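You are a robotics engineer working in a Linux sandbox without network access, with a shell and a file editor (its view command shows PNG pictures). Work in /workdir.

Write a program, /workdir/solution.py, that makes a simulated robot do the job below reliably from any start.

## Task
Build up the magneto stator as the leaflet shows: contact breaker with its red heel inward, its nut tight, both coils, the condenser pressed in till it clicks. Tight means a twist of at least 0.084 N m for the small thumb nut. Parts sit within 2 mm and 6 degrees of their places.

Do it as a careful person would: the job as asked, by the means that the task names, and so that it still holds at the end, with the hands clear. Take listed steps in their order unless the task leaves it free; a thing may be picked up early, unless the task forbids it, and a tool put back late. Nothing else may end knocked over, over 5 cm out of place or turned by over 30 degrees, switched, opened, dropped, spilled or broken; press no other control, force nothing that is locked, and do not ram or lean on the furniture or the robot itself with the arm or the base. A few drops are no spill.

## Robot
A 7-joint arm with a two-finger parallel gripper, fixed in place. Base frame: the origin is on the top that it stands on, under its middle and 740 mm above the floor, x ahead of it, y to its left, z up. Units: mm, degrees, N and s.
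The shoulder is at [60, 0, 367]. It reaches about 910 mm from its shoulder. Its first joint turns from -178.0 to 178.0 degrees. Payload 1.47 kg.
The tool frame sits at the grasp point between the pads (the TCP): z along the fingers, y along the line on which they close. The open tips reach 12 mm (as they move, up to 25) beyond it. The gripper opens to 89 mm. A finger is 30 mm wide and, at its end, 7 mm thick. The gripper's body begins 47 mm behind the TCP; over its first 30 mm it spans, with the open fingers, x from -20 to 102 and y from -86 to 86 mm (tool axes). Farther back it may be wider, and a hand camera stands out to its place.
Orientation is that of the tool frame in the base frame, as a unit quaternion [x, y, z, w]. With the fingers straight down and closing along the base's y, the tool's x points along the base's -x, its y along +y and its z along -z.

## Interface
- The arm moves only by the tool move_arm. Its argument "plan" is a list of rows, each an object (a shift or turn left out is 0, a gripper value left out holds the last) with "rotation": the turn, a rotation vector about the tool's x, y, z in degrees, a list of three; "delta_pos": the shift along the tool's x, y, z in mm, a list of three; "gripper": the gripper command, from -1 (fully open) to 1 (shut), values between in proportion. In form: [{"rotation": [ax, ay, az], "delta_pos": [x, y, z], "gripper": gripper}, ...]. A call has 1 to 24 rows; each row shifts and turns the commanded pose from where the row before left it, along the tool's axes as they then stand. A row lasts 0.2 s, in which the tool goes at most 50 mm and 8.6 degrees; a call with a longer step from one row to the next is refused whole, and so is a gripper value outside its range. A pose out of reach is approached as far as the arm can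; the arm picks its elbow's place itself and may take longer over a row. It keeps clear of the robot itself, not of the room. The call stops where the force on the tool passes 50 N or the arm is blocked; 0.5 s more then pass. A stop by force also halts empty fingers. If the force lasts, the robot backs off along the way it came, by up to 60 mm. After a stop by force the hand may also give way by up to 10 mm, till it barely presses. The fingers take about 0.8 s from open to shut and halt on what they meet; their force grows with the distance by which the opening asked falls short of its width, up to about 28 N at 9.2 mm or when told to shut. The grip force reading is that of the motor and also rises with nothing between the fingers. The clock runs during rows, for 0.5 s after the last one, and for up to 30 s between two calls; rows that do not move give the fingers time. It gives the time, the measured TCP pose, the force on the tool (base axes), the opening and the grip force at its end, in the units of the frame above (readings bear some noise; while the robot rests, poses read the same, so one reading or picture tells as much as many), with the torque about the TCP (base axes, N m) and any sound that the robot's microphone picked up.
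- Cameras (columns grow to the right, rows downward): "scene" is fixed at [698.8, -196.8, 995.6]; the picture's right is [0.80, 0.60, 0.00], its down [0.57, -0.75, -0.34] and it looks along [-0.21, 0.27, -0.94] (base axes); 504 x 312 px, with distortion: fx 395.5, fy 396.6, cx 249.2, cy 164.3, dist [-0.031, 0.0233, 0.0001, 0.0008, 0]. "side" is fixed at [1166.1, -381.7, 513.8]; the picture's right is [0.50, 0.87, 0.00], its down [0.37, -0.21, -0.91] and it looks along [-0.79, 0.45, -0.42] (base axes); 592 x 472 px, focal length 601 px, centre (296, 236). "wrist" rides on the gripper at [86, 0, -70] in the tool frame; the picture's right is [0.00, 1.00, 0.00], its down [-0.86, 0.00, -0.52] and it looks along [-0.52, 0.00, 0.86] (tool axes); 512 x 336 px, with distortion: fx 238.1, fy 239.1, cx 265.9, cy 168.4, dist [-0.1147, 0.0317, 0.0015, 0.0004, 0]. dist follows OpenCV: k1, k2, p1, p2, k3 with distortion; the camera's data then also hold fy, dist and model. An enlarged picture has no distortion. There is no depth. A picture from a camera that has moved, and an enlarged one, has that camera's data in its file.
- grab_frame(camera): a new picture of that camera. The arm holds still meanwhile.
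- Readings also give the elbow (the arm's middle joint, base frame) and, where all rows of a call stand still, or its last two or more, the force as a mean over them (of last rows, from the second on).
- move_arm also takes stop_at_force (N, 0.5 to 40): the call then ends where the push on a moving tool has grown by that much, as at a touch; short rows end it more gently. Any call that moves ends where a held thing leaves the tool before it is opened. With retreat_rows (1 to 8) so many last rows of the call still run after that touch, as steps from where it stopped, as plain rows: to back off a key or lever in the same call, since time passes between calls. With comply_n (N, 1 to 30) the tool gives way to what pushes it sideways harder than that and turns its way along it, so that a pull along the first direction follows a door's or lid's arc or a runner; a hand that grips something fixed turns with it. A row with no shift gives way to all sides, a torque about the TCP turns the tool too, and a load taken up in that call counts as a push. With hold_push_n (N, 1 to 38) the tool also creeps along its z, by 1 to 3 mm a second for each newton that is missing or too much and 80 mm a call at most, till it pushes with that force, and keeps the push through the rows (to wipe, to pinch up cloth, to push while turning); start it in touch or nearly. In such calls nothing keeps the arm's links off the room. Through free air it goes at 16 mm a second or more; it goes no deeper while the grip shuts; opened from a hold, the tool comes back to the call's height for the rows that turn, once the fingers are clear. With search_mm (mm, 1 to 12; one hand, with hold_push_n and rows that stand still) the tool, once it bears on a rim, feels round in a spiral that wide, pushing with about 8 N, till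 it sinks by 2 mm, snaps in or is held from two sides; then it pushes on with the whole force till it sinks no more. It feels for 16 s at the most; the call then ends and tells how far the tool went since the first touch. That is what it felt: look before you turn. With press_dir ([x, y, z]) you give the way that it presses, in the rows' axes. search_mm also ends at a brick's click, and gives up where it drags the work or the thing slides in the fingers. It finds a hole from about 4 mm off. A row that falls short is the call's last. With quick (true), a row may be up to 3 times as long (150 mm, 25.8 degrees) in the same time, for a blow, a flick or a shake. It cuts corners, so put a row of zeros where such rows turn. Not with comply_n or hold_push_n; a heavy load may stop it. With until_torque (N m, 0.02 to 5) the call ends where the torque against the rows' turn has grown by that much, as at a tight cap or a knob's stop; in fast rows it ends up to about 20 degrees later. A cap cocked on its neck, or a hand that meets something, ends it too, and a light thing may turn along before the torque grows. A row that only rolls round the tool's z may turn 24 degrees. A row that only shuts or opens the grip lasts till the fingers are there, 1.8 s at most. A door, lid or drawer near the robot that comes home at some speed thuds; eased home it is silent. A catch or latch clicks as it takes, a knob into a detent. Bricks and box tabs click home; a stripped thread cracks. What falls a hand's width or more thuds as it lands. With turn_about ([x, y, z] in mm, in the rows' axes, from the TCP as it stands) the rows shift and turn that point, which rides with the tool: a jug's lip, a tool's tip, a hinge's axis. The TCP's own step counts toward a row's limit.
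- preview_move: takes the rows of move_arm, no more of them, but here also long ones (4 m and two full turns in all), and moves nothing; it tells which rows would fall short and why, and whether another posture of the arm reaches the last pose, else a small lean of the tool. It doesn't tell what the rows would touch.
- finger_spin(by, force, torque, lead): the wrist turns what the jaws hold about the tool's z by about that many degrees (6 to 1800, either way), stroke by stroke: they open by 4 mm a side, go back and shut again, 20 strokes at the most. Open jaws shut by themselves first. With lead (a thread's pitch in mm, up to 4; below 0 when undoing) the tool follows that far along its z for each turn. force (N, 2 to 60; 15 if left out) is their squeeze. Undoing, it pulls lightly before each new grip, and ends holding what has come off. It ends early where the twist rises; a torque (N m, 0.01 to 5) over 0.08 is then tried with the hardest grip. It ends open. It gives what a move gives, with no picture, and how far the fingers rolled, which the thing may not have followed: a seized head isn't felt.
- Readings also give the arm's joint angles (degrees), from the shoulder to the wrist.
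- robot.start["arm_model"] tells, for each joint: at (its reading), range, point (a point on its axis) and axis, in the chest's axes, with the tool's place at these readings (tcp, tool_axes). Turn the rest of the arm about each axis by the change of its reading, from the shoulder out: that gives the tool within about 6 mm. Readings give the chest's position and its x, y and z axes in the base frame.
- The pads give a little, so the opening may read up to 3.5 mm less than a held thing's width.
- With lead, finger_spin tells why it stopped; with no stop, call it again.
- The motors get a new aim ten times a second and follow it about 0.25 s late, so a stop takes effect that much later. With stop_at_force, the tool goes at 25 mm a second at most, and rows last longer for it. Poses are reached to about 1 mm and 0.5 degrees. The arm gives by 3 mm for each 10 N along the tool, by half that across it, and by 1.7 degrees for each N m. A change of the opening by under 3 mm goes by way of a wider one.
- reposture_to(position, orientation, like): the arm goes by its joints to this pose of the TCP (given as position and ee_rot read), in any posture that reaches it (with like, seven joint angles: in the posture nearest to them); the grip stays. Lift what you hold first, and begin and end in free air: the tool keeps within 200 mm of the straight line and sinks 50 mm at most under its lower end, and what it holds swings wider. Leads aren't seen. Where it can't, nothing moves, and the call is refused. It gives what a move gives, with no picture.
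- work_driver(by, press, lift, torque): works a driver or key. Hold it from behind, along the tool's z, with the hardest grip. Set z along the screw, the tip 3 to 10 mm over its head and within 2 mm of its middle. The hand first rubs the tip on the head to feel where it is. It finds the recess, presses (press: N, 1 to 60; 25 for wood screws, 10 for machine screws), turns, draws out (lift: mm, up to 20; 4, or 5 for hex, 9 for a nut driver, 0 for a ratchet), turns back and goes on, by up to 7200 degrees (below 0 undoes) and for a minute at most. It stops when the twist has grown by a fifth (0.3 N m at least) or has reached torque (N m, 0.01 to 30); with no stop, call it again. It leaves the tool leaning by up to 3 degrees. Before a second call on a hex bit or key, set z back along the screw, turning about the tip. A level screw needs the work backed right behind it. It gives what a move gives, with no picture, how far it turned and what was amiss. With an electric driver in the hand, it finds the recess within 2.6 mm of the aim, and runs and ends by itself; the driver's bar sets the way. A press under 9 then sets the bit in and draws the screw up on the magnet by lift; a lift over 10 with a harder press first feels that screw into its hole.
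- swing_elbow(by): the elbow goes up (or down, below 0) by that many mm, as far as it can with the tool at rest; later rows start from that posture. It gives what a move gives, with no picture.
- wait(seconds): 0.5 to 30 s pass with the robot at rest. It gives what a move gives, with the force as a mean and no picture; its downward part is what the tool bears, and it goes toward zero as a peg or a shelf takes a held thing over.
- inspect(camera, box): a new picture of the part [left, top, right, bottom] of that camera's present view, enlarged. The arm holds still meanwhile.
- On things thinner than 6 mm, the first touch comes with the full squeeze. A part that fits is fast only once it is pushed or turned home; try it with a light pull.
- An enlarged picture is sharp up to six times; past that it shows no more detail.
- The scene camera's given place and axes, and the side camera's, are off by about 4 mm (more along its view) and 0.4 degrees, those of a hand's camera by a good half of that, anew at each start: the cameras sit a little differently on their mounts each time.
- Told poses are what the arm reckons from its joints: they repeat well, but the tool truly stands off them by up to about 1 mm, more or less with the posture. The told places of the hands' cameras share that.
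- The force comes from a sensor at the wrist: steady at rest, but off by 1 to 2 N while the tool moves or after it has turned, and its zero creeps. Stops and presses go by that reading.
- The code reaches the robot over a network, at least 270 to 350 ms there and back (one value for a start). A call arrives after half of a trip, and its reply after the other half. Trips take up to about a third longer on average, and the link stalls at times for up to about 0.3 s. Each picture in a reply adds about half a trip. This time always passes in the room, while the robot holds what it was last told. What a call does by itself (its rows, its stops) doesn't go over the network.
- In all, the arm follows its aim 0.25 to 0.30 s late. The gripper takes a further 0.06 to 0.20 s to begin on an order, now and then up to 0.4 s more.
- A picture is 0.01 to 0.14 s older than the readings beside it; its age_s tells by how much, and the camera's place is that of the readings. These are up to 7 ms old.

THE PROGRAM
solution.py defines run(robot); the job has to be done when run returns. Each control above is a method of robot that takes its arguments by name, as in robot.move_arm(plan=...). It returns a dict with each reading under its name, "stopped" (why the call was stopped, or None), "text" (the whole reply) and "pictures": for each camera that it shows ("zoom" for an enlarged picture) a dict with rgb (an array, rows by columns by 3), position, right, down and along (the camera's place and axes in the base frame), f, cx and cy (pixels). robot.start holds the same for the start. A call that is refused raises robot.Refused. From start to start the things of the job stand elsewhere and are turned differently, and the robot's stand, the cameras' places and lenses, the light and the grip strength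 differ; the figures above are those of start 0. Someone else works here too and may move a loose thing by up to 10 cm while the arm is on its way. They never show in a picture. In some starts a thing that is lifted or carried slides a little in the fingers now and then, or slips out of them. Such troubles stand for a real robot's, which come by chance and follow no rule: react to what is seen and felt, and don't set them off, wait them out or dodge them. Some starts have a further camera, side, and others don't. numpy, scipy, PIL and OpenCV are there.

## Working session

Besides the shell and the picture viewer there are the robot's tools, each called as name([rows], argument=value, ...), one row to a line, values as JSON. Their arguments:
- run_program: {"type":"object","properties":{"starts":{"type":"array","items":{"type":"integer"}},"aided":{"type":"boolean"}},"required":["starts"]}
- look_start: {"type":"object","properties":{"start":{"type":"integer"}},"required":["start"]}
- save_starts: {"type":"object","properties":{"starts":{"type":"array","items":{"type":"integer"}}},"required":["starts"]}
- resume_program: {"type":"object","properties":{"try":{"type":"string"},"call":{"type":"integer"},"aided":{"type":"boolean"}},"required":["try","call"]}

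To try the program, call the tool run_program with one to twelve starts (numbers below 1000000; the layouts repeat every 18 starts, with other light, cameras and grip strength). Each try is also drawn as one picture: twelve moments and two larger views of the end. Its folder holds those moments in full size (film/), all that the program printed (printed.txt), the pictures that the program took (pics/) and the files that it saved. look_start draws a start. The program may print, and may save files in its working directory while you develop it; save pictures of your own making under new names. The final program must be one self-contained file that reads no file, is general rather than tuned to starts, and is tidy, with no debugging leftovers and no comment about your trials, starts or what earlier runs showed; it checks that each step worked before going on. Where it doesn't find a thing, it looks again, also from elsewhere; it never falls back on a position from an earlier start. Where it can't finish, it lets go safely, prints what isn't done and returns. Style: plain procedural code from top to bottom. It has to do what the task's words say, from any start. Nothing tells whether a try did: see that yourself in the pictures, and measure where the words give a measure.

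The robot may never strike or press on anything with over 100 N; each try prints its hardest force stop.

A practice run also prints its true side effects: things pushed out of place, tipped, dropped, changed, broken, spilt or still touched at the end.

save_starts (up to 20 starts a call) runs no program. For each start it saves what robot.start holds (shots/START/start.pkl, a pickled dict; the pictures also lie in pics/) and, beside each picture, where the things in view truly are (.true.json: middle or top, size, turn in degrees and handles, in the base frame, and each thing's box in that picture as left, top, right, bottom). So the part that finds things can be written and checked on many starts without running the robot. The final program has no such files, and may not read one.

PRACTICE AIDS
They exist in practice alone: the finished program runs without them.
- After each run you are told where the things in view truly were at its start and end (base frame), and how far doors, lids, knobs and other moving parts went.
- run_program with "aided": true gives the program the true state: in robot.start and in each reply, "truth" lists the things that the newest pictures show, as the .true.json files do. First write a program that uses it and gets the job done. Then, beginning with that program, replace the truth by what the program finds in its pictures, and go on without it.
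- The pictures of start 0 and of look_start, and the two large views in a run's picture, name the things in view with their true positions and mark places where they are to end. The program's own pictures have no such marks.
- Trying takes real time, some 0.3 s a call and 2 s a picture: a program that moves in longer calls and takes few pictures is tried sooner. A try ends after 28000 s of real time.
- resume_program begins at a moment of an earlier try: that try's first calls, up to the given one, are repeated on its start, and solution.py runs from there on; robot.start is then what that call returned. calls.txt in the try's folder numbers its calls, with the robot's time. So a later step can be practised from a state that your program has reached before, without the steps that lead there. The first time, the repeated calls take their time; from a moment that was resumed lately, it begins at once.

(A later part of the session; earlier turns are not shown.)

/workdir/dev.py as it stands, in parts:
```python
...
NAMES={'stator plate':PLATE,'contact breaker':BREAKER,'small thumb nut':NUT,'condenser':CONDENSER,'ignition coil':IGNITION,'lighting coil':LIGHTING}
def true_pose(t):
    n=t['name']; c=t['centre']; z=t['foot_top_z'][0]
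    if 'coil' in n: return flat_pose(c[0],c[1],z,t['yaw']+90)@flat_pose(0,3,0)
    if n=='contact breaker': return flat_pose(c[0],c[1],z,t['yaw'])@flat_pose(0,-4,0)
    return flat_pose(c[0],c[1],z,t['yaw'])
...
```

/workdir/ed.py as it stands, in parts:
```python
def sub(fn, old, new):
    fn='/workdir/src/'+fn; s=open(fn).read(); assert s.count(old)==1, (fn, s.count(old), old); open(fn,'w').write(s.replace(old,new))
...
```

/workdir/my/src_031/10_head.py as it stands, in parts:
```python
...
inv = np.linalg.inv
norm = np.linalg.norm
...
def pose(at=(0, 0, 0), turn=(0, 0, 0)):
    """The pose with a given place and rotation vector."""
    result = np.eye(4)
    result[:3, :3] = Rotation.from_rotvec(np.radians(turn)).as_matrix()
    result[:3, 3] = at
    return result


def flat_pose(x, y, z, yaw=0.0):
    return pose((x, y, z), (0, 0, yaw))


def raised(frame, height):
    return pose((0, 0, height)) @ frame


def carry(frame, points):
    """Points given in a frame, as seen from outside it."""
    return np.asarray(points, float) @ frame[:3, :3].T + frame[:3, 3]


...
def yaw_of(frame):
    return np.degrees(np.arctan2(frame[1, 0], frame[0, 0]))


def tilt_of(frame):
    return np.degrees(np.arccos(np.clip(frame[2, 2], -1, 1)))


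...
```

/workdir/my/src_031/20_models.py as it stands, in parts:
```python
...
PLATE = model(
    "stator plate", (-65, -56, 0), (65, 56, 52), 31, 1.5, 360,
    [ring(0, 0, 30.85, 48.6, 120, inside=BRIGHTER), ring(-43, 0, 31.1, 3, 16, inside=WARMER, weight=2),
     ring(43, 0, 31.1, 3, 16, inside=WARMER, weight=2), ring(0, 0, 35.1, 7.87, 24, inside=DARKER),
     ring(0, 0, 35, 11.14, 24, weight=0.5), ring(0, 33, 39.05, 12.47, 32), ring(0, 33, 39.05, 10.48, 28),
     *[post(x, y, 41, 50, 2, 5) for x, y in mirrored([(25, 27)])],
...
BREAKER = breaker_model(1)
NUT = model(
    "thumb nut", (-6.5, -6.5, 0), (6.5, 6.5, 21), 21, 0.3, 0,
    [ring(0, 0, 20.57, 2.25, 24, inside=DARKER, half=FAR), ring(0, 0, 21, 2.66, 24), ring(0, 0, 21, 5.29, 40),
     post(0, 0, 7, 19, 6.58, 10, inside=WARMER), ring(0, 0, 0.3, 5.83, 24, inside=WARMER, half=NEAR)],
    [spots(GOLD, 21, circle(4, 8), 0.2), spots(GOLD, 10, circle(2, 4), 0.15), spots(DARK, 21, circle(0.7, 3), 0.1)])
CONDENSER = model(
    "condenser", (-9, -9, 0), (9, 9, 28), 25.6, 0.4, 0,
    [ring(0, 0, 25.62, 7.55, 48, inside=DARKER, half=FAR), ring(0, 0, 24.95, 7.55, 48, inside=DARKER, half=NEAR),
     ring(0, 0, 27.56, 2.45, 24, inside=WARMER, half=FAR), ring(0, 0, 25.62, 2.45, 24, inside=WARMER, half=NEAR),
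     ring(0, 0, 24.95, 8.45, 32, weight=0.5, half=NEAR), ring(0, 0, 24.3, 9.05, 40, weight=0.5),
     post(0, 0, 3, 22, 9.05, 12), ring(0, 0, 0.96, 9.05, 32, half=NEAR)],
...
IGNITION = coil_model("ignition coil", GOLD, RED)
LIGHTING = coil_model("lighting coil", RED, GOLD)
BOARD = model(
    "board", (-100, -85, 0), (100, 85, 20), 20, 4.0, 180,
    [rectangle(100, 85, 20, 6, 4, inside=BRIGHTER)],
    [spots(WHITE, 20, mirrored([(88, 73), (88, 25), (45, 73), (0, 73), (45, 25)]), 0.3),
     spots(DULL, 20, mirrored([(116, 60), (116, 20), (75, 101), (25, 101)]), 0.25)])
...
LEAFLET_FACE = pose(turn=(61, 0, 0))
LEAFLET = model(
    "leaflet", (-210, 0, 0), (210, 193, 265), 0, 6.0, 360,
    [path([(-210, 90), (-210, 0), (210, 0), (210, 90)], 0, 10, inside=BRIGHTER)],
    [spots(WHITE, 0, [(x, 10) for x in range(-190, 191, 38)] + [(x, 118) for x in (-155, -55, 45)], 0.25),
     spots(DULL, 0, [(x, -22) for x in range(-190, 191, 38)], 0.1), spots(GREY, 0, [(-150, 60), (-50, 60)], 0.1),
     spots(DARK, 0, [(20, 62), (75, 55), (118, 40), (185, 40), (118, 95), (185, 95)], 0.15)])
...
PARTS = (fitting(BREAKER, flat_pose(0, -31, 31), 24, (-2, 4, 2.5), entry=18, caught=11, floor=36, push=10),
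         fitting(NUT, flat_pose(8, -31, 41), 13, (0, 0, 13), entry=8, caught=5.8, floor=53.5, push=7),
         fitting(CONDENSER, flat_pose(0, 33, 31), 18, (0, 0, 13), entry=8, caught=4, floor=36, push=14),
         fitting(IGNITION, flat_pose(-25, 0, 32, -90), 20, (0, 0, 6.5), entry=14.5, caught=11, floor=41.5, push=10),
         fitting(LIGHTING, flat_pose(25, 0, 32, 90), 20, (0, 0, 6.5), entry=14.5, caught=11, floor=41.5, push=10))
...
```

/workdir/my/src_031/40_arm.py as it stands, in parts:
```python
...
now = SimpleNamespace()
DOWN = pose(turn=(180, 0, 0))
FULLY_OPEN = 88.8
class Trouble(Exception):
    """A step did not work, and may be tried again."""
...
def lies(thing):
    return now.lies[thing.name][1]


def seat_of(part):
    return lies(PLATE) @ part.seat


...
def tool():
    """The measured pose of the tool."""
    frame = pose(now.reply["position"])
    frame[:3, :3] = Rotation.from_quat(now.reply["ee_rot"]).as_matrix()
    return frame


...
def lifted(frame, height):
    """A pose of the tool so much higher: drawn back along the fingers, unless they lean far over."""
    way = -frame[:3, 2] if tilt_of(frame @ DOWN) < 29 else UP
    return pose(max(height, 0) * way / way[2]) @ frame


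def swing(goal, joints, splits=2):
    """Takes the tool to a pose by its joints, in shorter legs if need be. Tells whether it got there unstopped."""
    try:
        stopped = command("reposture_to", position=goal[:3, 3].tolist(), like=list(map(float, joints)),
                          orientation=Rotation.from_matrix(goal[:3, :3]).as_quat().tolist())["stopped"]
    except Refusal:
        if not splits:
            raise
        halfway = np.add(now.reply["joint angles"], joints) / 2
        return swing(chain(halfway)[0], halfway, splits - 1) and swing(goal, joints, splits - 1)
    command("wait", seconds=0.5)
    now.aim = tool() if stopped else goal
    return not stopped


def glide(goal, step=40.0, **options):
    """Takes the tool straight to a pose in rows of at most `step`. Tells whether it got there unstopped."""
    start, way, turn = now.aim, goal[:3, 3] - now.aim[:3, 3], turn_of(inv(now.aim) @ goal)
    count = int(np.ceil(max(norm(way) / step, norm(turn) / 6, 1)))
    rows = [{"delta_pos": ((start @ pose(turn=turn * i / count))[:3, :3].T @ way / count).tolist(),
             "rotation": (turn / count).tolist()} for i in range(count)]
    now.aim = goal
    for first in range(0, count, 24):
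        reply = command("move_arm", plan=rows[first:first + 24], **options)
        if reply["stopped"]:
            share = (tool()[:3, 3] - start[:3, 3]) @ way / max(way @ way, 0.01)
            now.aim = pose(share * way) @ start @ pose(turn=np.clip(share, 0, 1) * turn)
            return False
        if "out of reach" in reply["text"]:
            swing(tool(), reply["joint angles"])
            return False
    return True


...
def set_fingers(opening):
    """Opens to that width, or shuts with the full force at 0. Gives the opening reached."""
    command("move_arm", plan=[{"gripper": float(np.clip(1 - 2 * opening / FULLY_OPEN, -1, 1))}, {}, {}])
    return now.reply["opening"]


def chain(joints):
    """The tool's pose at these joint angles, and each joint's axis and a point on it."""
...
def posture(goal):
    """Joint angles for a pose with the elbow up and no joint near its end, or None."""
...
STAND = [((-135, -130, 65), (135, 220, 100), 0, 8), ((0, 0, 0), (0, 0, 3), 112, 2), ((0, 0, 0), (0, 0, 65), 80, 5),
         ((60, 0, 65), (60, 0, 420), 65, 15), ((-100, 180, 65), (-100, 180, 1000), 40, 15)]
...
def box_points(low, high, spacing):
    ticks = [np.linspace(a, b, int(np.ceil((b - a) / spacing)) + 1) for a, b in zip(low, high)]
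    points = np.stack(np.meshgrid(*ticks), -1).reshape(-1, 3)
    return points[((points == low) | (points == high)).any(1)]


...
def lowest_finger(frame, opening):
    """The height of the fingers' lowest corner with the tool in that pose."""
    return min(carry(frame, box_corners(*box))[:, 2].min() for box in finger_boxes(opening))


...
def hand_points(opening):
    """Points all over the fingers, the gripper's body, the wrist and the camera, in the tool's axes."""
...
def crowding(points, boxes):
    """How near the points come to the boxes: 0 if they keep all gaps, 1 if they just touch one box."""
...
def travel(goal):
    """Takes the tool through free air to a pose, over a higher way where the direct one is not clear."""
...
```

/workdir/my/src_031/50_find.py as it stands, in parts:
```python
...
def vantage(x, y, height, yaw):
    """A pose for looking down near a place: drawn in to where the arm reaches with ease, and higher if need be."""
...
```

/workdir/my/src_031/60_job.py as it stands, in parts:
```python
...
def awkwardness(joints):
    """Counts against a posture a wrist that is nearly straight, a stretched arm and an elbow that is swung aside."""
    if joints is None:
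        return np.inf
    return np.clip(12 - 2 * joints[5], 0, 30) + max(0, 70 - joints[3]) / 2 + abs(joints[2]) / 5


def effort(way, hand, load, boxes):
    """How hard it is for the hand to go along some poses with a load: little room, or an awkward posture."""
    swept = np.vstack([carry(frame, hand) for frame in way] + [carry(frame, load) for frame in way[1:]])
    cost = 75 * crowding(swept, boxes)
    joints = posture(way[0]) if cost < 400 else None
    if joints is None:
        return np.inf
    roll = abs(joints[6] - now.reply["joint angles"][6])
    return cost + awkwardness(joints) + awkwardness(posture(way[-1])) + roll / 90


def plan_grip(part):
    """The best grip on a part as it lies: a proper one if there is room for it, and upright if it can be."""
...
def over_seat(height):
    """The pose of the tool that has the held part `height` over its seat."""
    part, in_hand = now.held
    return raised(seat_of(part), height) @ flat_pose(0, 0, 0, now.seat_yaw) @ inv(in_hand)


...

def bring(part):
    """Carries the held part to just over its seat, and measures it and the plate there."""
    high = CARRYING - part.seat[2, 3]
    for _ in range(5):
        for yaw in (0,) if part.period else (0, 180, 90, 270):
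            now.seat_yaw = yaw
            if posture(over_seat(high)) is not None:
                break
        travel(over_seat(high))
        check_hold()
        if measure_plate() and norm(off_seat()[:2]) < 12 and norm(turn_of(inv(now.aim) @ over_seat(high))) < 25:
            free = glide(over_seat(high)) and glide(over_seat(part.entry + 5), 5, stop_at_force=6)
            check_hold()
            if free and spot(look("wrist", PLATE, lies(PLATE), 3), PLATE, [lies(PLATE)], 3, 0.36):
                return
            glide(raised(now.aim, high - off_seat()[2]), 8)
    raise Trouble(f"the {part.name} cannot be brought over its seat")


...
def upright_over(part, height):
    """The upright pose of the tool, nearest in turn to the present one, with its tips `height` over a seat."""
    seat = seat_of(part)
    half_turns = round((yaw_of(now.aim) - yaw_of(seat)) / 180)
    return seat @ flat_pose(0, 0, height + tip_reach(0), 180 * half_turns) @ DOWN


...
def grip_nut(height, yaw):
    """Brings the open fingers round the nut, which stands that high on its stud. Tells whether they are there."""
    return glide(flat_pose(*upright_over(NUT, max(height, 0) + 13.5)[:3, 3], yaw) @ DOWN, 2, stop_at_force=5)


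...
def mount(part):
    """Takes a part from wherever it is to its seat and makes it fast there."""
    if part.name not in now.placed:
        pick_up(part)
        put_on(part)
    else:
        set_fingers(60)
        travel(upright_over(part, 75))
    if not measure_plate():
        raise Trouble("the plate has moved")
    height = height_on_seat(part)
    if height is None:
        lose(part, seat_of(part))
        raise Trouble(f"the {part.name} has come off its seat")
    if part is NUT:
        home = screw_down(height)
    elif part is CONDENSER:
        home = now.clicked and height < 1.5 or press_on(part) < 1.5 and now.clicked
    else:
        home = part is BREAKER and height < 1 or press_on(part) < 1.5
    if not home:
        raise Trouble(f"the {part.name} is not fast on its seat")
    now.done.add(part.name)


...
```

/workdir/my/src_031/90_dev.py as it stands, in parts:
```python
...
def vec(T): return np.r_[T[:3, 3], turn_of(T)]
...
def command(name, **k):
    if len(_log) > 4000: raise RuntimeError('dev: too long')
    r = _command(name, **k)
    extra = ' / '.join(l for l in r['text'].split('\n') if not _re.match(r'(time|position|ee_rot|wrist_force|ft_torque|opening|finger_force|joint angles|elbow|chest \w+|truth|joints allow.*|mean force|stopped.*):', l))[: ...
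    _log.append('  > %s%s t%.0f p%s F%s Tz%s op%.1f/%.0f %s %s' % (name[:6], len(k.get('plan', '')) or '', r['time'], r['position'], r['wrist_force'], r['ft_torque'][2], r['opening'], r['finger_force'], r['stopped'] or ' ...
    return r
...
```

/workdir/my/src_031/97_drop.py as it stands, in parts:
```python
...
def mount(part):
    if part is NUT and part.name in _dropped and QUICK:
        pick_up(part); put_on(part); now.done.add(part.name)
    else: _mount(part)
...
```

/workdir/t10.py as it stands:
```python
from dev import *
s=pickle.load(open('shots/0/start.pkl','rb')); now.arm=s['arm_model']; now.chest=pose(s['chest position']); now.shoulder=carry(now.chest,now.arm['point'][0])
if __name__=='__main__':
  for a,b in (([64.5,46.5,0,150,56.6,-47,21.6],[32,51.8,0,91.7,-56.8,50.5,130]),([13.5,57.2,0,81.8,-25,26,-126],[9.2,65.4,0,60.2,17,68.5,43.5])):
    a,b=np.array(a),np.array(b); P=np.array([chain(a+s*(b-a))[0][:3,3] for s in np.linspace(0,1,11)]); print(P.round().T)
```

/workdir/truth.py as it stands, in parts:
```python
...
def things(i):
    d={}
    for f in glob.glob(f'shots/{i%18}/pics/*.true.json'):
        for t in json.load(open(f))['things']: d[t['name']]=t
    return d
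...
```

```bash
cd /workdir; cat > lay.py <<'E'
from t10 import *
FIT={0:(719,107,-13),1:(690,257,5),2:(676,260,-3),3:(751,198,-10),4:(708,89,3),5:(710,146,-5),6:(725,49,-6),7:(248,205,-104),8:(380,599,46),9:(736,102,-8),10:(679,219,1),11:(745,198,6),12:(707,246,-15),13:(669,54,-4),14:(348,2,-141),15:(678,99,-8),16:(584,-435,-38),17:(685,171,-4)}
PB={0:(261,82,2),1:(245,239,17),2:(211,249,-6),3:(277,190,-14),4:(276,86,-20),5:(281,163,8),6:(295,52,-12),7:(234,659,-118),8:(94,282,41),9:(280,120,-4),10:(259,207,-8),11:(260,184,-9),12:(213,262,4),13:(237,63,9),14:(654,310,-136),15:(257,86,16),16:(259,-137,-55),17:(264,140,2)}
def layout(i):
    d=things(i); T={NAMES[k].name:true_pose(v) for k,v in d.items() if k in NAMES}
    f=lambda t:flat_pose(t[0],t[1],0,t[2])
    T['leaflet']=f(LEAF[i])@flat_pose(-9,-94,0); T['fit']=f(FIT[i]); T['pb']=f(PB[i])@flat_pose(-8,3,0)
    return T
def gap(a,A,b,B):
    p=carry(inv(B)@A,box_points(a.low,a.high,1.5))[:,:2]; d=np.maximum(b.low[:2]-p,p-b.high[:2]); return (norm(d.clip(0),axis=1)+np.minimum(d.max(1),0)).min()
SL=SimpleNamespace(low=np.array([-135,-130,0.]),high=np.array([135,220,20.]))
if __name__=='__main__':
  for i in range(18):
    T=layout(i); g=lambda a,b:round(gap(a,T[a.name],b,T[b.name]))
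    loc=lambda p,b:vec(inv(T[b])@T[p.name])[[0,1,5]].round().astype(int)
    print(i,'ign',loc(IGNITION,'pb'),'brk',loc(BREAKER,'pb'),'nut',loc(NUT,'pb')[:2],'lig',loc(LIGHTING,'fit'),'con',loc(CONDENSER,'fit')[:2],'gaps',g(IGNITION,BREAKER),g(IGNITION,NUT),g(LIGHTING,CONDENSER),'slab',[round(gap(BOARD,T[b],SL,np.eye(4))) for b in('pb','fit')],round(gap(IGNITION,T[IGNITION.name],SL,np.eye(4))),'pl',[round(gap(BOARD,T[b],PLATE,T[PLATE.name])) for b in('pb','fit')],'lf',[round(gap(BOARD,T[b],LEAFLET,T['leaflet'])) for b in('pb','fit')],round(gap(PLATE,T[PLATE.name],LEAFLET,T['leaflet'])))
E
python3 lay.py
```

```text
0 ign [ -66   46 -114] brk [ 42 -40   7] nut [43 37] lig [ 22  46 -97] con [-63 -51] gaps 103 85 73 slab [15, 467] 20 pl [97, 33] lf [66, 37] 188
1 ign [-58 -33 140] brk [ 43 -39   8] nut [43 36] lig [ 14 -21  97] con [ 8 64] gaps 43 93 30 slab [3, 456] 13 pl [34, 72] lf [105, 40] 136
2 ign [ -48  -14 -151] brk [ 43 -40   8] nut [43 37] lig [30 48 90] con [ -3 -35] gaps 40 53 34 slab [-40, 437] -2 pl [75, 57] lf [123, 47] 167
3 ign [-66  26  68] brk [ 43 -39   8] nut [43 37] lig [  23   63 -180] con [-11 -45] gaps 89 74 87 slab [17, 503] 45 pl [75, 49] lf [34, 81] 130
4 ign [  -6   23 -102] brk [ 43 -39   8] nut [42 37] lig [11  2 82] con [-84 -67] gaps 31 27 72 slab [11, 469] 100 pl [56, 23] lf [28, 63] 53
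5 ign [-15  35 -87] brk [ 43 -40   7] nut [44 36] lig [ 63 -31 148] con [-12  62] gaps 35 42 62 slab [29, 468] 96 pl [58, 18] lf [80, 45] 101
6 ign [-23  17 119] brk [ 43 -39   8] nut [43 37] lig [-43  65 -11] con [-79 -78] gaps 20 43 121 slab [37, 482] 112 pl [38, 32] lf [41, 84] 76
7 ign [-48 -13 171] brk [ 42 -39   8] nut [43 38] lig [33 60 10] con [70  5] gaps 32 53 33 slab [343, 6] 461 pl [39, 51] lf [112, 55] 151
8 ign [-65  40  57] brk [ 43 -39   8] nut [43 37] lig [  40  -55 -145] con [86 23] gaps 96 69 36 slab [-70, 343] 3 pl [29, 50] lf [39, 46] 37
9 ign [-40  16  39] brk [ 43 -39   8] nut [42 37] lig [ 55 -31  12] con [-75  52] gaps 57 33 107 slab [32, 490] 58 pl [58, 51] lf [43, 75] 72
10 ign [-50  60 178] brk [ 42 -40   8] nut [43 37] lig [-14 -43   6] con [ 85 -51] gaps 81 44 43 slab [6, 444] 63 pl [56, 39] lf [19, 37] 155
11 ign [-40  46 -78] brk [ 43 -39   8] nut [43 37] lig [ -16   48 -179] con [-66 -35] gaps 57 62 61 slab [6, 504] 70 pl [99, 56] lf [77, 40] 116
12 ign [59 75  1] brk [ 42 -39   8] nut [43 38] lig [  31   19 -122] con [-86  37] gaps 80 14 82 slab [-25, 453] 132 pl [121, 64] lf [43, 84] 220
13 ign [ -19   29 -176] brk [ 44 -39   8] nut [44 37] lig [-21 -11  10] con [-86  45] gaps 47 13 46 slab [-18, 428] 26 pl [78, 42] lf [75, 46] 230
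14 ign [-70  12 -92] brk [ 42 -40   8] nut [43 37] lig [ -55   18 -100] con [-12  25] gaps 86 95 22 slab [405, 82] 572 pl [70, 20] lf [53, 84] 155
15 ign [ -56  -66 -167] brk [ 43 -40   8] nut [42 37] lig [  27   -7 -112] con [-55 -67] gaps 45 90 49 slab [-6, 432] 33 pl [60, 40] lf [48, 32] 28
16 ign [ -50   53 -163] brk [ 43 -40   8] nut [42 37] lig [ 64 -53 136] con [-53 -56] gaps 88 44 74 slab [-5, 442] 98 pl [49, 42] lf [78, 88] 36
17 ign [-36 -36 112] brk [ 42 -40   8] nut [43 37] lig [  17  -62 -151] con [-64  53] gaps 38 76 111 slab [18, 444] 60 pl [32, 48] lf [103, 46] 133
```

```bash
cd /workdir; cat > mc.py <<'E'
import sys, dev
from lay import *
class Refused(Exception): pass
class Fake:
    Refused=Refused
    def __init__(s,T): s.T=T; s.f=flat_pose(350,-200,340)@DOWN; s.j=posture(s.f); s.op=88.; s.held=None; s.hits=[]; s.stage=''
    def rep(s,stopped=None): return {'position':s.f[:3,3].tolist(),'ee_rot':Rotation.from_matrix(s.f[:3,:3]).as_quat(),'joint angles':list(s.j),'opening':s.op,'finger_force':28*bool(s.held),'stopped':stopped,'text':'','wrist_force':[0,0,0]}
    def check(s):
        if s.held: s.T[s.held[0].name]=s.f@s.held[1]
        T=s.T; H=carry(s.f,hand_points(round(s.op)+1))
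        B={'stand':[(np.eye(4),*x[:3]) for x in STAND],'table':[(np.eye(4),(-2000,-2000,-500),(2000,2000,0),0)],'board':[(T[b],BOARD.low,BOARD.high,0) for b in('pb','fit')],'leaf':[(T['leaflet']@LEAFLET_FACE,(-215,0,-60),(215,305,0),0)],'plate':[(T[PLATE.name],*x[:3]) for x in PLATE.solids]}
        for p in PARTS:
            if not(s.held and s.held[0] is p): B[p.name]=[(T[p.name],p.low+.7,p.high-.7,0) if p.period else (T[p.name],(0,0,0),(0,0,p.high[2]-.7),p.high[0]-.7)]
        sets=[('hand',H)]
        if s.held and s.stage!='on': p=s.held[0]; sets.append(('load',carry(T[p.name],box_points(p.low+(1,1,1.5),p.high-1,5))))
        for w,P in sets:
            for k,bs in B.items():
                c=max(crowding(P,[(*b,1.0)]) for b in bs)
                if c>1: s.hits.append((w,k,s.stage,cur[0],round(c**.5-1,1)))
    def move_arm(s,plan,**k):
        for r in plan:
            if 'gripper' in r:
                o=(1-r['gripper'])/2*FULLY_OPEN
                if s.held and o>s.op: s.held=None
                if o<1 and s.grab: p=s.grab; s.held=(p,inv(s.f)@s.T[p.name]); o=s.width; s.grab=None
                s.op=o if not(s.held and o<1) else s.op; continue
            s.f=s.f@pose(r.get('delta_pos',(0,0,0)),r.get('rotation',(0,0,0))); s.check()
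        j=posture(s.f)
        if j is None: s.hits.append(('reach','',s.stage,cur[0],0))
        else: s.j=j
        return s.rep()
    def reposture_to(s,position,orientation,like):
        like=np.array(like); st=s.stage; s.stage='swing'
        for a in np.linspace(0,1,16)[1:]: s.f=chain(s.j+a*(like-s.j))[0]; s.check()
        s.f=pose(position); s.f[:3,:3]=Rotation.from_quat(orientation).as_matrix(); s.j=like; s.stage=st; return s.rep()
    def wait(s,**k): return s.rep()
    grab=None
cur=['']; grips=[]
dev.note=lambda *a:None
dev.look=lambda *a:None
def true(p): now.lies[p.name]=(p,R.T[p.name].copy()); return True
dev.spot=lambda v,t,*a:true(t); dev.measure_part=true; dev.search_for=true; dev.measure_plate=lambda:True
def check_hold(**k): now.held=R.held
dev.check_hold=check_hold
dev.height_on_seat=lambda p:2.0
def slip_on(p,a):
    R.stage='on'; lowest=p.floor-lowest_finger(over_seat(0),p.width); glide(over_seat(max(0,lowest+.5)),2); R.stage=''
dev.slip_on=slip_on
_let=let_go
def let_go2():
    p=R.held[0]; st=R.stage; R.stage='on'
    set_fingers(now.reply["opening"] + 6.5); now.held=None
    T=R.T[p.name]; R.T[p.name]=seat_of(p) if p.name in now.placed else flat_pose(*T[:2,3],20,yaw_of(T)); R.stage='up'; glide(lifted(now.aim,45),15); R.stage=''
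dev.let_go=let_go2
_take=take
def take2(g):
    R.grab,R.width,R.stage=g.thing,g.thing.width,'take'; grips.append((g.thing.name,round(g.cost),g.final,round(tilt_of(g.at@DOWN)))); _take(g); R.stage=''
dev.take=take2
_sd=set_down
def sd(*a): R.stage='on'; _sd(*a)
dev.set_down=sd
def drag(p): grips.append((p.name,'drag',round(plan_grip(p).cost,0))); raise Trouble('drag')
dev.drag_clear=drag
def press(p):
    t=upright_over(p,p.high[2]); set_fingers(6 if p is BREAKER else 0); travel(raised(t,30)); R.stage='press'; glide(raised(t,.2),5); glide(raised(now.aim,45),15); set_fingers(60); R.stage=''; return 0
dev.press_on=press
def screw(h):
    set_fingers(21); travel(upright_over(NUT,35)); R.stage='nut'; grip_nut(0,yaw_of(now.aim)); glide(raised(now.aim,45),15); R.stage=''; return True
dev.screw_down=screw
def synth(seed):
    r=np.random.default_rng(seed)
    while True:
        T=layout(r.integers(18)); T0=dict(T); G=pose((60,0,0),(0,0,r.uniform(-15,15)))@pose((-60+r.uniform(-15,15),r.uniform(-15,15),0))
        for k in('pb','fit','leaflet',PLATE.name): T[k]=G@T[k]@flat_pose(*r.uniform(-15,15,2),0,r.uniform(-8,8))
        T[PLATE.name]=T[PLATE.name]@flat_pose(0,0,0,r.uniform(0,360))
        if r.random()<.3: T[PLATE.name]=pose((*r.uniform(-70,70,2),0))@T[PLATE.name]
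        for p in(BREAKER,NUT): T[p.name]=T['pb']@inv(T0['pb'])@T0[p.name]
        for p,b in((IGNITION,'pb'),(LIGHTING,'fit'),(CONDENSER,'fit')): T[p.name]=T[b]@flat_pose(*r.uniform(-1,1,2)*((70,72) if p.period else (87,77)),20,r.uniform(0,360))
        g=lambda a,b,A=None,B=None:gap(a,T[A or a.name],b,T[B or b.name])
        if min(g(IGNITION,BREAKER),g(IGNITION,NUT),g(LIGHTING,CONDENSER))<12 or min(gap(p,T[p.name],SL,np.eye(4)) for p in PARTS)<-4: continue
        if min(g(BOARD,PLATE,'pb'),g(BOARD,PLATE,'fit'),g(BOARD,LEAFLET,'pb'),g(BOARD,LEAFLET,'fit'),g(PLATE,LEAFLET))<18: continue
        if max(norm(T[p.name][:2,3]-(60,0)) for p in PARTS)>790: continue
        return T
def trial(T):
    global R
    R=Fake(T); grips.clear(); now.robot=R; now.reply=R.rep(); now.aim=tool()
    now.held,now.seat_yaw,now.placed,now.done,now.clicked=None,0,set(),set(),False
    now.lies,now.lost_near,now.holders,now.failed_grips={},{},{},[]; now.boards=[T['pb'],T['fit']]
    for t in(PLATE,LEAFLET,*PARTS): now.lies[t.name]=(t,T[t.name].copy())
    err=None
    try:
        cur[0]='cal'; travel(vantage(*lies(PLATE)[:2,3],340,-120))
        for y in(-120,0,120): travel(vantage(*lies(PLATE)[:2,3],105,y))
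        for p in PARTS:
            cur[0]=p.name[:5]; now.clicked=False
            try: mount(p)
            except Trouble as e:
                if 'not fast' not in str(e): raise
    except Trouble as e: err=(cur[0],str(e))
    H={}
    for h in R.hits: H[h[:4]]=max(H.get(h[:4],0),h[4])
    return err,H
if __name__=='__main__':
    for seed in range(int(sys.argv[1]),int(sys.argv[2])):
        T=layout(seed) if seed<18 else synth(seed); T0=dict(T); err,H=trial(T)
        odd=[g for g in grips if g[1]=='drag' or g[1]>100 or not g[2]]
        if err or H or odd: print(seed,err,{k:float(v) for k,v in H.items()},odd,flush=True)
E
time python3 mc.py 0 18 2>&1 | cut -c1-300
```

```text
0 None {('hand', 'ignition coil', 'take', 'ignit'): 0.5, ('hand', 'ignition coil', 'on', 'ignit'): 2.7, ('hand', 'lighting coil', 'on', 'light'): 1.8} []
1 None {('hand', 'plate', 'on', 'conde'): 0.3, ('hand', 'ignition coil', 'on', 'ignit'): 1.8, ('hand', 'lighting coil', 'on', 'light'): 1.8} []
2 None {('hand', 'plate', 'on', 'conde'): 0.2, ('hand', 'ignition coil', 'on', 'ignit'): 1.8, ('hand', 'lighting coil', 'on', 'light'): 2.3} []
3 None {('hand', 'plate', 'on', 'conde'): 0.4, ('hand', 'ignition coil', 'on', 'ignit'): 1.8, ('hand', 'lighting coil', 'on', 'light'): 1.8} []
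4 None {('hand', 'ignition coil', 'on', 'ignit'): 1.8, ('hand', 'lighting coil', 'on', 'light'): 1.8} []
5 None {('hand', 'plate', 'on', 'conde'): 0.8, ('hand', 'ignition coil', 'on', 'ignit'): 1.8, ('hand', 'lighting coil', 'on', 'light'): 1.8} []
6 None {('hand', 'ignition coil', 'on', 'ignit'): 1.8, ('hand', 'lighting coil', 'on', 'light'): 1.8} []
7 None {('hand', 'ignition coil', 'on', 'ignit'): 1.8, ('hand', 'lighting coil', 'on', 'light'): 1.8} []
8 None {('hand', 'ignition coil', 'on', 'ignit'): 1.8, ('hand', 'lighting coil', 'on', 'light'): 1.8} []
9 None {('hand', 'ignition coil', 'on', 'ignit'): 1.8, ('hand', 'lighting coil', 'on', 'light'): 1.8} []
10 None {('hand', 'ignition coil', 'on', 'ignit'): 1.8, ('hand', 'lighting coil', 'on', 'light'): 1.8} []
11 None {('hand', 'plate', 'on', 'conde'): 0.2, ('hand', 'ignition coil', 'on', 'ignit'): 1.8, ('hand', 'lighting coil', 'on', 'light'): 1.8} []
12 None {('hand', 'ignition coil', 'on', 'ignit'): 1.8, ('hand', 'lighting coil', 'on', 'light'): 1.8} []
13 None {('hand', 'plate', 'on', 'conde'): 0.8, ('hand', 'ignition coil', 'on', 'ignit'): 1.9, ('hand', 'lighting coil', 'on', 'light'): 1.8} []
14 None {('hand', 'ignition coil', 'take', 'ignit'): 0.0, ('hand', 'ignition coil', 'on', 'ignit'): 2.9, ('hand', 'lighting coil', 'on', 'light'): 1.8} []
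15 None {('hand', 'plate', 'on', 'conde'): 0.2, ('hand', 'ignition coil', 'on', 'ignit'): 2.7, ('hand', 'lighting coil', 'on', 'light'): 1.8} []
16 None {('hand', 'plate', 'on', 'conde'): 0.8, ('hand', 'ignition coil', 'on', 'ignit'): 1.8, ('hand', 'lighting coil', 'on', 'light'): 1.8} []
17 None {('hand', 'plate', 'on', 'conde'): 0.6, ('hand', 'ignition coil', 'on', 'ignit'): 1.9, ('hand', 'lighting coil', 'on', 'light'): 1.8} []
real	1m2.994s
user	1m2.808s
sys	0m0.081s
```

```bash
cd /workdir; sed -i 's/    for h in R.hits: H\[h\[:4\]\]=max(H.get(h\[:4\],0),h\[4\])/    for h in R.hits:\n        if not(h[2] in ("on","up") and h[1][:5]==h[3]) and (h[4]>1 or h[0]=="reach"): H[h[:4]]=max(H.get(h[:4],0),h[4])/' mc.py; export OMP_NUM_THREADS=1 OPENBLAS_NUM_THREADS=1; (timeout 550 python3 mc.py 100 240 > my/mc1.txt 2>&1 &  timeout 550 python3 mc.py 300 440 > my/mc2.txt 2>&1; wait); cat my/mc1.txt my/mc2.txt | cut -c1-260 | head -60; wc -l my/mc?.txt
```

```text
106 ('ignit', 'drag') {('reach', '', 'on', 'conde'): 0.0} [('ignition coil', 'drag', np.float64(231.0))]
154 None {('reach', '', 'take', 'ignit'): 0.0} [('ignition coil', 108, True, 17)]
191 None {('hand', 'ignition coil', 'take', 'ignit'): 3.0} [('ignition coil', 143, True, 28)]
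200 None {('hand', 'ignition coil', 'take', 'ignit'): 2.7} [('ignition coil', 110, True, 22)]
215 ('ignit', 'drag') {} [('ignition coil', 'drag', np.float64(225.0))]
238 None {('hand', 'stand', 'take', 'conde'): 2.4} []
239 ('ignit', 'drag') {} [('ignition coil', 'drag', np.float64(218.0))]
310 None {('reach', '', '', 'conde'): 0.0, ('reach', '', 'on', 'conde'): 0.0} []
373 None {} [('ignition coil', 136, True, 32)]
382 None {('hand', 'stand', 'take', 'conde'): 2.0} [('condenser', 139, True, 20)]
395 ('ignit', 'drag') {} [('ignition coil', 'drag', np.float64(277.0))]
401 None {('hand', 'plate', 'on', 'conde'): 1.4} []
422 None {('hand', 'plate', 'on', 'conde'): 1.8} []
  7 my/mc1.txt
  6 my/mc2.txt
 13 total
```

```bash
cd /workdir; cat > t20.py <<'E'
from mc import *
import mc
for seed in map(int,sys.argv[1:]):
    T=synth(seed); T0=dict(T); print('==',seed,{k[:5]:vec(v)[[0,1,5]].round().astype(int).tolist() for k,v in T.items()}, 'slab',[round(gap(p,T[p.name],SL,np.eye(4))) for p in (IGNITION,CONDENSER)],'gaps',round(gap(IGNITION,T[IGNITION.name],BREAKER,T[BREAKER.name])),round(gap(IGNITION,T[IGNITION.name],NUT,T[NUT.name])))
    def nt(*a):
        if a[0] in('grip','drag'): L.append(a)
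    L=[]; dev.note=nt; err,H=trial(T)
    seen=set()
    for a in L:
        if a[1] not in seen and (a[2]>30 or 'cond' in a[1]): seen.add(a[1]); print('   ',a[1],round(a[2]),a[3])
E
python3 t20.py 106 215 239 395 238 382 191 200 310 401 422 154 2>&1 | cut -c1-260
```

```text
== 106 {'stato': [460, 186, 159], 'ignit': [132, 239, -45], 'light': [690, 354, 174], 'conta': [232, 215, 0], 'thumb': [242, 291, -8], 'conde': [723, 280, 166], 'leafl': [464, 461, -2], 'fit': [668, 298, 7], 'pb': [194, 260, -8]} slab [-3, 580] gaps 47 95
    condenser 13 (12, True, 0, 30, array([ 23.,  62.,   0.,  70.,   3.,  36., -11.]))
    ignition coil 232 (26, True, 0, 26, array([ 82.,  18.,   0., 150., -22.,  36., 148.]))
== 215 {'stato': [430, 241, 7], 'ignit': [153, 214, -88], 'light': [702, 225, 41], 'conta': [259, 219, 21], 'thumb': [242, 293, 13], 'conde': [635, 278, -170], 'leafl': [492, 458, -9], 'fit': [664, 295, 0], 'pb': [209, 247, 13]} slab [2, 494] gaps 77 81
    condenser 0 (0, True, 0, 30, array([  26.,   54.,    0.,   82.,    0.,   44., -164.]))
    ignition coil 226 (16, True, 0, 26, array([ 63.,  12.,   0., 163.,  34.,  20., 117.]))
== 239 {'stato': [444, 133, -64], 'ignit': [126, 242, 154], 'light': [754, 336, 86], 'conta': [225, 227, 19], 'thumb': [212, 303, 11], 'conde': [623, 241, 108], 'leafl': [307, 404, 4], 'fit': [691, 295, -10], 'pb': [176, 258, 11]} slab [6, 477] gaps 35 68
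    condenser 0 (0, True, 0, 30, array([  23.,   49.,    0.,   91.,    0.,   40., -100.]))
    ignition coil 218 (16, True, 0, 26, array([ 75.,  14.,   0., 157.,  -2.,  24., 104.]))
== 395 {'stato': [406, 277, -167], 'ignit': [135, 232, -5], 'light': [598, 357, -1], 'conta': [223, 258, 38], 'thumb': [185, 324, 30], 'conde': [685, 454, -69], 'leafl': [423, 490, 1], 'fit': [628, 371, 12], 'pb': [167, 270, 30]} slab [-3, 588] gaps 32 76
    condenser 27 (20, True, 0, 30, array([36., 70.,  0., 59., -0., 31.,  0.]))
    ignition coil 277 (55, False, 0, np.float64(38.0), array([  22.,   35.,   15.,  139.,   31.,   55., -167.]))
== 238 {'stato': [102, 474, 170], 'ignit': [133, 613, 33], 'light': [158, 311, 161], 'conta': [39, 669, -101], 'thumb': [112, 644, -109], 'conde': [124, 228, -15], 'leafl': [342, 399, -75], 'fit': [201, 245, -95], 'pb': [90, 697, -109]} slab [356, -3] gaps 67 
    condenser 90 (12, True, 0, 30, array([ 74.,  10.,   0., 163.,  -0.,  18.,  -0.]))
== 382 {'stato': [76, 441, -86], 'ignit': [25, 705, -6], 'light': [207, 248, 84], 'conta': [26, 655, -90], 'thumb': [103, 644, -98], 'conde': [144, 165, -16], 'leafl': [317, 391, -75], 'fit': [186, 236, -88], 'pb': [71, 692, -98]} slab [464, -2] gaps 17 46
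    condenser 141 (20, True, 0, 30, array([  39.,    7.,   15.,  170.,   45.,   21., -169.]))
== 191 {'stato': [476, 217, 113], 'ignit': [161, 198, 122], 'light': [676, 402, 130], 'conta': [241, 245, 30], 'thumb': [212, 315, 22], 'conde': [629, 389, 48], 'leafl': [429, 488, 0], 'fit': [642, 337, 15], 'pb': [186, 265, 22]} slab [0, 510] gaps 62 86
    condenser 6 (4, True, 0, 30, array([ 34.,  62.,   0.,  68.,   1.,  46., -15.]))
    ignition coil 144 (28, True, 0, 26, array([  46.,   12.,    0.,  163.,   63.,   30., -138.]))
    lighting coil 34 (10, True, 0, 32, array([33., 69.,  0., 57.,  2., 44., 81.]))
== 200 {'stato': [443, 201, -46], 'ignit': [161, 223, 89], 'light': [634, 304, -71], 'conta': [229, 237, 6], 'thumb': [231, 313, -2], 'conde': [609, 248, 150], 'leafl': [459, 469, -10], 'fit': [653, 315, 2], 'pb': [187, 277, -2]} slab [16, 462] gaps 34 62
    condenser 1 (0, True, 0, 30, array([  24.,   48.,    0.,   94.,    0.,   38., -171.]))
    ignition coil 111 (22, True, 0, 26, array([ 62.,  16.,   0., 153.,  11.,  33., 142.]))
== 310 {'stato': [471, 184, -166], 'ignit': [224, 211, -58], 'light': [666, 188, -34], 'conta': [294, 111, 5], 'thumb': [298, 187, -3], 'conde': [797, 155, -179], 'leafl': [418, 306, 3], 'fit': [731, 165, -10], 'pb': [254, 151, -3]} slab [56, 653] gaps 59 36
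    condenser 22 (16, True, 0, 30, array([12., 68.,  0., 62.,  2., 35., -6.]))
== 401 {'stato': [538, 155, 41], 'ignit': [218, 278, -31], 'light': [807, 219, 83], 'conta': [287, 158, -8], 'thumb': [309, 231, -16], 'conde': [817, 150, -15], 'leafl': [444, 339, -9], 'fit': [751, 207, 7], 'pb': [257, 207, -16]} slab [76, 671] gaps 72 52
    condenser 49 (28, True, 0, 30, array([  6.,  75.,   0.,  48.,  33.,  44., -76.]))
    lighting coil 60 (17, True, 0, 32, array([ 16.,  75.,   0.,  48.,   2.,  40., -69.]))
== 422 {'stato': [531, 158, 170], 'ignit': [208, 180, 27], 'light': [764, 145, 110], 'conta': [299, 151, 4], 'thumb': [304, 227, -4], 'conde': [822, 160, -102], 'leafl': [447, 349, -11], 'fit': [763, 196, 1], 'pb': [259, 193, -4]} slab [31, 676] gaps 35 55
    condenser 29 (20, True, 0, 30, array([11., 72.,  0., 55.,  4., 33., -9.]))
== 154 {'stato': [489, -173, -36], 'ignit': [168, -107, -104], 'light': [602, -324, -76], 'conta': [265, -159, -36], 'thumb': [317, -104, -44], 'conde': [648, -371, 30], 'leafl': [646, -121, -25], 'fit': [665, -307, -28], 'pb': [261, -101, -44]} slab [10, 554]
    condenser 6 (4, True, 0, 30, array([-32.,  63.,   0.,  66.,   0.,  47.,  -3.]))
    ignition coil 109 (17, True, 0, 32, array([-43.,   5.,   0., 175., -56.,  17., 118.]))
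```

```bash
cd /workdir; cat > t21.py <<'E'
from mc import *
import mc
_b=bring
def br(p):
    if p is CONDENSER:
        for y in (0,180,90,270):
            now.seat_yaw=y; print('  ',y,[None if (j:=posture(over_seat(h))) is None else j.round().astype(int).tolist() for h in (47,13,0)])
    _b(p)
dev.bring=br
for seed in (106,310): print(seed); trial(synth(seed))
print(now.arm['range'])
E
python3 t21.py 2>&1 | cut -c1-200
```

```text
106
   0 [[22, 11, 0, 151, 4, 6, -6], [25, 19, 0, 149, 15, 0, -15], None]
   180 [[-8, 24, 30, 127, -18, 46, -170], [37, 27, -15, 127, 10, 40, 170], [38, 29, -15, 127, 11, 38, 169]]
   90 [[18, 16, 0, 138, 24, 30, -118], [19, 21, 0, 137, 28, 26, -122], [19, 24, 0, 136, 30, 24, -124]]
   270 [[26, 15, 0, 139, -25, 29, 114], [25, 21, 0, 138, -30, 24, 118], [24, 23, 0, 137, -33, 23, 120]]
310
   0 [[24, 15, 0, 147, 31, 2, -35], None, None]
   180 [[35, 28, -15, 116, 6, 52, 168], [35, 33, -15, 116, 8, 48, 167], [36, 35, -15, 116, 9, 47, 166]]
   90 [[14, 21, 0, 129, 26, 37, -127], [15, 26, 0, 128, 29, 33, -130], [15, 28, 0, 128, 31, 32, -131]]
   270 [[25, 19, 0, 134, -32, 31, 115], [24, 24, 0, 132, -37, 27, 119], [24, 27, 0, 132, -39, 26, 122]]
[[-175.0, 175.0], [-116.0, 118.0], [-175.0, 175.0], [-3.0, 181.0], [-175.0, 175.0], [-95.0, 178.0], [-175.0, 175.0]]
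```

```bash
cd /workdir; python3 - <<'E'
from ed import sub, between
sub('60_job.py','''        for yaw in (0,) if part.period else (0, 180, 90, 270):
            now.seat_yaw = yaw
            if posture(over_seat(high)) is not None:
                break
''','''        now.seat_yaw = 0 if part.period else handiest_turn(part, high)
''')
sub('60_job.py','''def bring(part):''','''def handiest_turn(part, high):
    """The turn on its seat of a round part that suits the arm best. Between the pins, there is most room along y."""
    def strain(yaw):
        frames = [seat_of(part) @ flat_pose(0, 0, height, yaw) @ inv(now.held[1]) for height in (0, high)]
        return (30 if yaw % 180 else yaw / 36) + sum(awkwardness(posture(frame)) for frame in frames)

    return min((0, 90, 180, 270), key=strain)


def bring(part):''')
sub('60_job.py','''    swept = np.vstack([carry(frame, hand) for frame in way] + [carry(frame, load) for frame in way[1:]])
''','''    stations = [*way, (way[-2] + way[-1]) / 2]
    swept = np.vstack([carry(frame, hand) for frame in stations] + [carry(frame, load) for frame in way[1:]])
''')
s=open('mc.py').read()
s=s.replace('''def drag(p): grips.append((p.name,'drag',round(plan_grip(p).cost,0))); raise Trouble('drag')''','''_drag=drag_clear
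def drag(p):
    grips.append((p.name,'drag',round(float(plan_grip(p).cost),0))); R.stage='on'; R.pulled=p; _drag(p); R.pulled=None; R.stage=''
''')
s=s.replace('''    def move_arm(s,plan,**k):
''','''    pulled=None
    def move_arm(s,plan,**k):
        if s.pulled and 'stop_at_force' in k and k['stop_at_force']==3: plan=plan[:6]
        if s.pulled and 'hold_push_n' in k: d=s.f[:3,:3]@np.sum([r['delta_pos'] for r in plan],0); s.T[s.pulled.name]=pose(d*.8)@s.T[s.pulled.name]; grips.append((s.pulled.name,'drag',d.round().tolist()))
''')
open('mc.py','w').write(s)
E
export OMP_NUM_THREADS=1; for s in 106 215 239 395 238 382 310 154 401; do python3 mc.py $s $((s+1)); done 2>&1 | cut -c1-330
```

```text
106 None {} [('ignition coil', 'drag', 231.0), ('ignition coil', 'drag', [0.0, 18.0, -0.0])]
215 None {} [('ignition coil', 'drag', 225.0), ('ignition coil', 'drag', [18.0, 0.0, 0.0])]
239 None {} [('ignition coil', 'drag', 218.0), ('ignition coil', 'drag', [0.0, 26.0, -0.0])]
395 None {} [('ignition coil', 'drag', 277.0), ('ignition coil', 'drag', [0.0, 9.0, 0.0]), ('ignition coil', 'drag', 194.0), ('ignition coil', 'drag', [0.0, 17.0, -0.0])]
238 None {('hand', 'stand', 'take', 'conde'): 2.4} []
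382 None {('hand', 'stand', 'take', 'conde'): 2.0} [('condenser', 139, True, 20)]
154 None {('reach', '', 'take', 'ignit'): 0.0} [('ignition coil', 108, True, 17)]
401 None {('hand', 'plate', 'on', 'conde'): 1.4} []
```

```bash
cd /workdir; grep -E -A12 "\] drag" runs/0*/dev.txt | grep -E "drag|examine|grip|TROUBLE" | cut -c1-190 | head -30; cat src/97_drop.py
```

```text
runs/024_start10/dev.txt:[v222] drag ignition coil 21.26 (array([   0.  ,   -3.  ,   44.5 ,   27.96, -177.82,   -0.  ]), array([ 0., 26.]))
runs/024_start10/dev.txt:[v230] drag ignition coil 22.01 (array([ -0.  ,  -3.  ,  44.5 , 177.84,  27.82,   0.  ]), array([ 0., 26.]))
runs/024_start10/dev.txt:[v244] drag ignition coil 16.03 (array([   0.  ,   -3.  ,   44.5 ,   70.8 , -165.49,   -0.  ]), array([-13.  ,  22.52]))
runs/024_start6/dev.txt:[v132] drag ignition coil 80.73 (array([   0.  ,   -3.  ,   44.5 ,   23.69, -178.43,   -0.  ]), array([ 13.  , -22.52]))
runs/024_start6/dev.txt:[v138] drag ignition coil 77.60 (array([ -0.  ,  -3.  ,  44.5 , 109.5 , 142.86,   0.  ]), array([-22.52, -13.  ]))
runs/025_start55/dev.txt:[v36] drag thumb nut 42.92 (array([  0.47,   9.99,  37.5 , 130.22, 124.27,   0.  ]), array([4.5 , 7.79]))
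runs/026_start55/dev.txt:[v32] drag ignition coil 300 False
runs/026_start55/dev.txt-[v32] grip ignition coil inf False
runs/026_start55/dev.txt:[v38] drag ignition coil 300 False
runs/026_start55/dev.txt-[v38] grip ignition coil inf False
runs/026_start55/dev.txt:[v44] drag ignition coil 300 False
runs/026_start55/dev.txt-[v44] grip ignition coil inf False
runs/026_start55/dev.txt:[v50] drag ignition coil 300 False
runs/026_start55/dev.txt-[v50] grip ignition coil inf False
runs/026_start55/dev.txt:[v56] drag ignition coil 300 False
runs/026_start55/dev.txt-[v56] grip ignition coil inf False
runs/026_start55/dev.txt:[v62] drag ignition coil 300 False
runs/026_start55/dev.txt-[v62] grip ignition coil inf False
runs/026_start55/dev.txt:[v68] drag ignition coil 300 False
runs/026_start55/dev.txt-[v68] grip ignition coil inf False
runs/026_start55/dev.txt:[v74] drag ignition coil 300 False
runs/026_start55/dev.txt-[v74] grip ignition coil inf False
runs/026_start55/dev.txt:[v80] drag ignition coil 300 False
runs/026_start55/dev.txt-[v80] TROUBLE the ignition coil cannot be got into a good grip
runs/026_start55/dev.txt-[v82] grip ignition coil inf False
runs/026_start55/dev.txt:[v88] drag ignition coil 300 False
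runs/026_start55/dev.txt-[v88] grip ignition coil inf False
runs/026_start55/dev.txt:[v94] drag ignition coil 300 False
runs/026_start55/dev.txt-[v94] grip ignition coil inf False
runs/026_start55/dev.txt:[v100] drag ignition coil 300 False

_rng = None
def truth_of(part):
    for t in now.reply.get('truth') or []:
        if part.name in t['name']: return t
def drop(part):
    """Lets the held part fall at a random point of the carry."""
    global _rng
    _rng = _rng or np.random.default_rng(int(abs(lies(PLATE)[0, 3]) * 1000))
    now.seat_yaw = 0
    goal = over_seat(CARRYING - part.seat[2, 3]); start = now.aim
    if (part is NUT or part is BREAKER) and _rng.random() < 0.75:
        mid = pose((goal[:3, 3] - start[:3, 3]) * _rng.uniform(0, 0.7)) @ start
        for yaw in _rng.permutation([0, 90, 180, 270]):
            at = flat_pose(*mid[:2, 3], 110 + 30 * (part is BREAKER), yaw) @ pose(turn=(0, -(55 if part is NUT else 80), 0)) @ DOWN
            j = posture(at)
            if j is not None and j[5] > 10 and crowding(carry(at, hand_points(40)), obstacles()) == 0:
                travel(at); now.held = None; set_fingers(part.width + 12); command('wait', seconds=1)
                travel(vantage(*at[:2, 3], 150, 0)); return
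    way, turn = goal[:3, 3] - start[:3, 3], turn_of(inv(start) @ goal)
    count = int(np.ceil(norm(way) / 24)); turn = turn * min(1, 7 * count / norm(turn))
    rows = [{"delta_pos": ((start @ pose(turn=turn * i / count))[:3, :3].T @ way / count).tolist(), "rotation": (turn / count).tolist()} for i in range(count)]
    k = int(_rng.integers(0, count - 1))
    rows[k]['gripper'] = 1 - 2 * (part.width + 8) / FULLY_OPEN
    now.held = None
    command('move_arm', plan=rows[:min(k + 4, 24)]); command('wait', seconds=1); now.aim = tool()
_pick_up, _dropped = pick_up, set()
def pick_up(part):
    _pick_up(part)
    if part.name not in _dropped:
        _dropped.add(part.name); held = now.held; drop(part); set_fingers(0); now.held = held
        raise Trouble('dev drop')
_examine = examine
def examine(part, near):
    r = _examine(part, near); command('wait', seconds=0.5); t = truth_of(part)
    note('IS', part.name, t and (t['centre'], t['yaw'], t['tilt']), r and carry(lies(part), (now.lies[part.name][0].low + now.lies[part.name][0].high) / 2))
    return r
_mount = mount
def mount(part):
    if part is NUT and part.name in _dropped and QUICK:
        pick_up(part); put_on(part); now.done.add(part.name)
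    else: _mount(part)
QUICK = True
```

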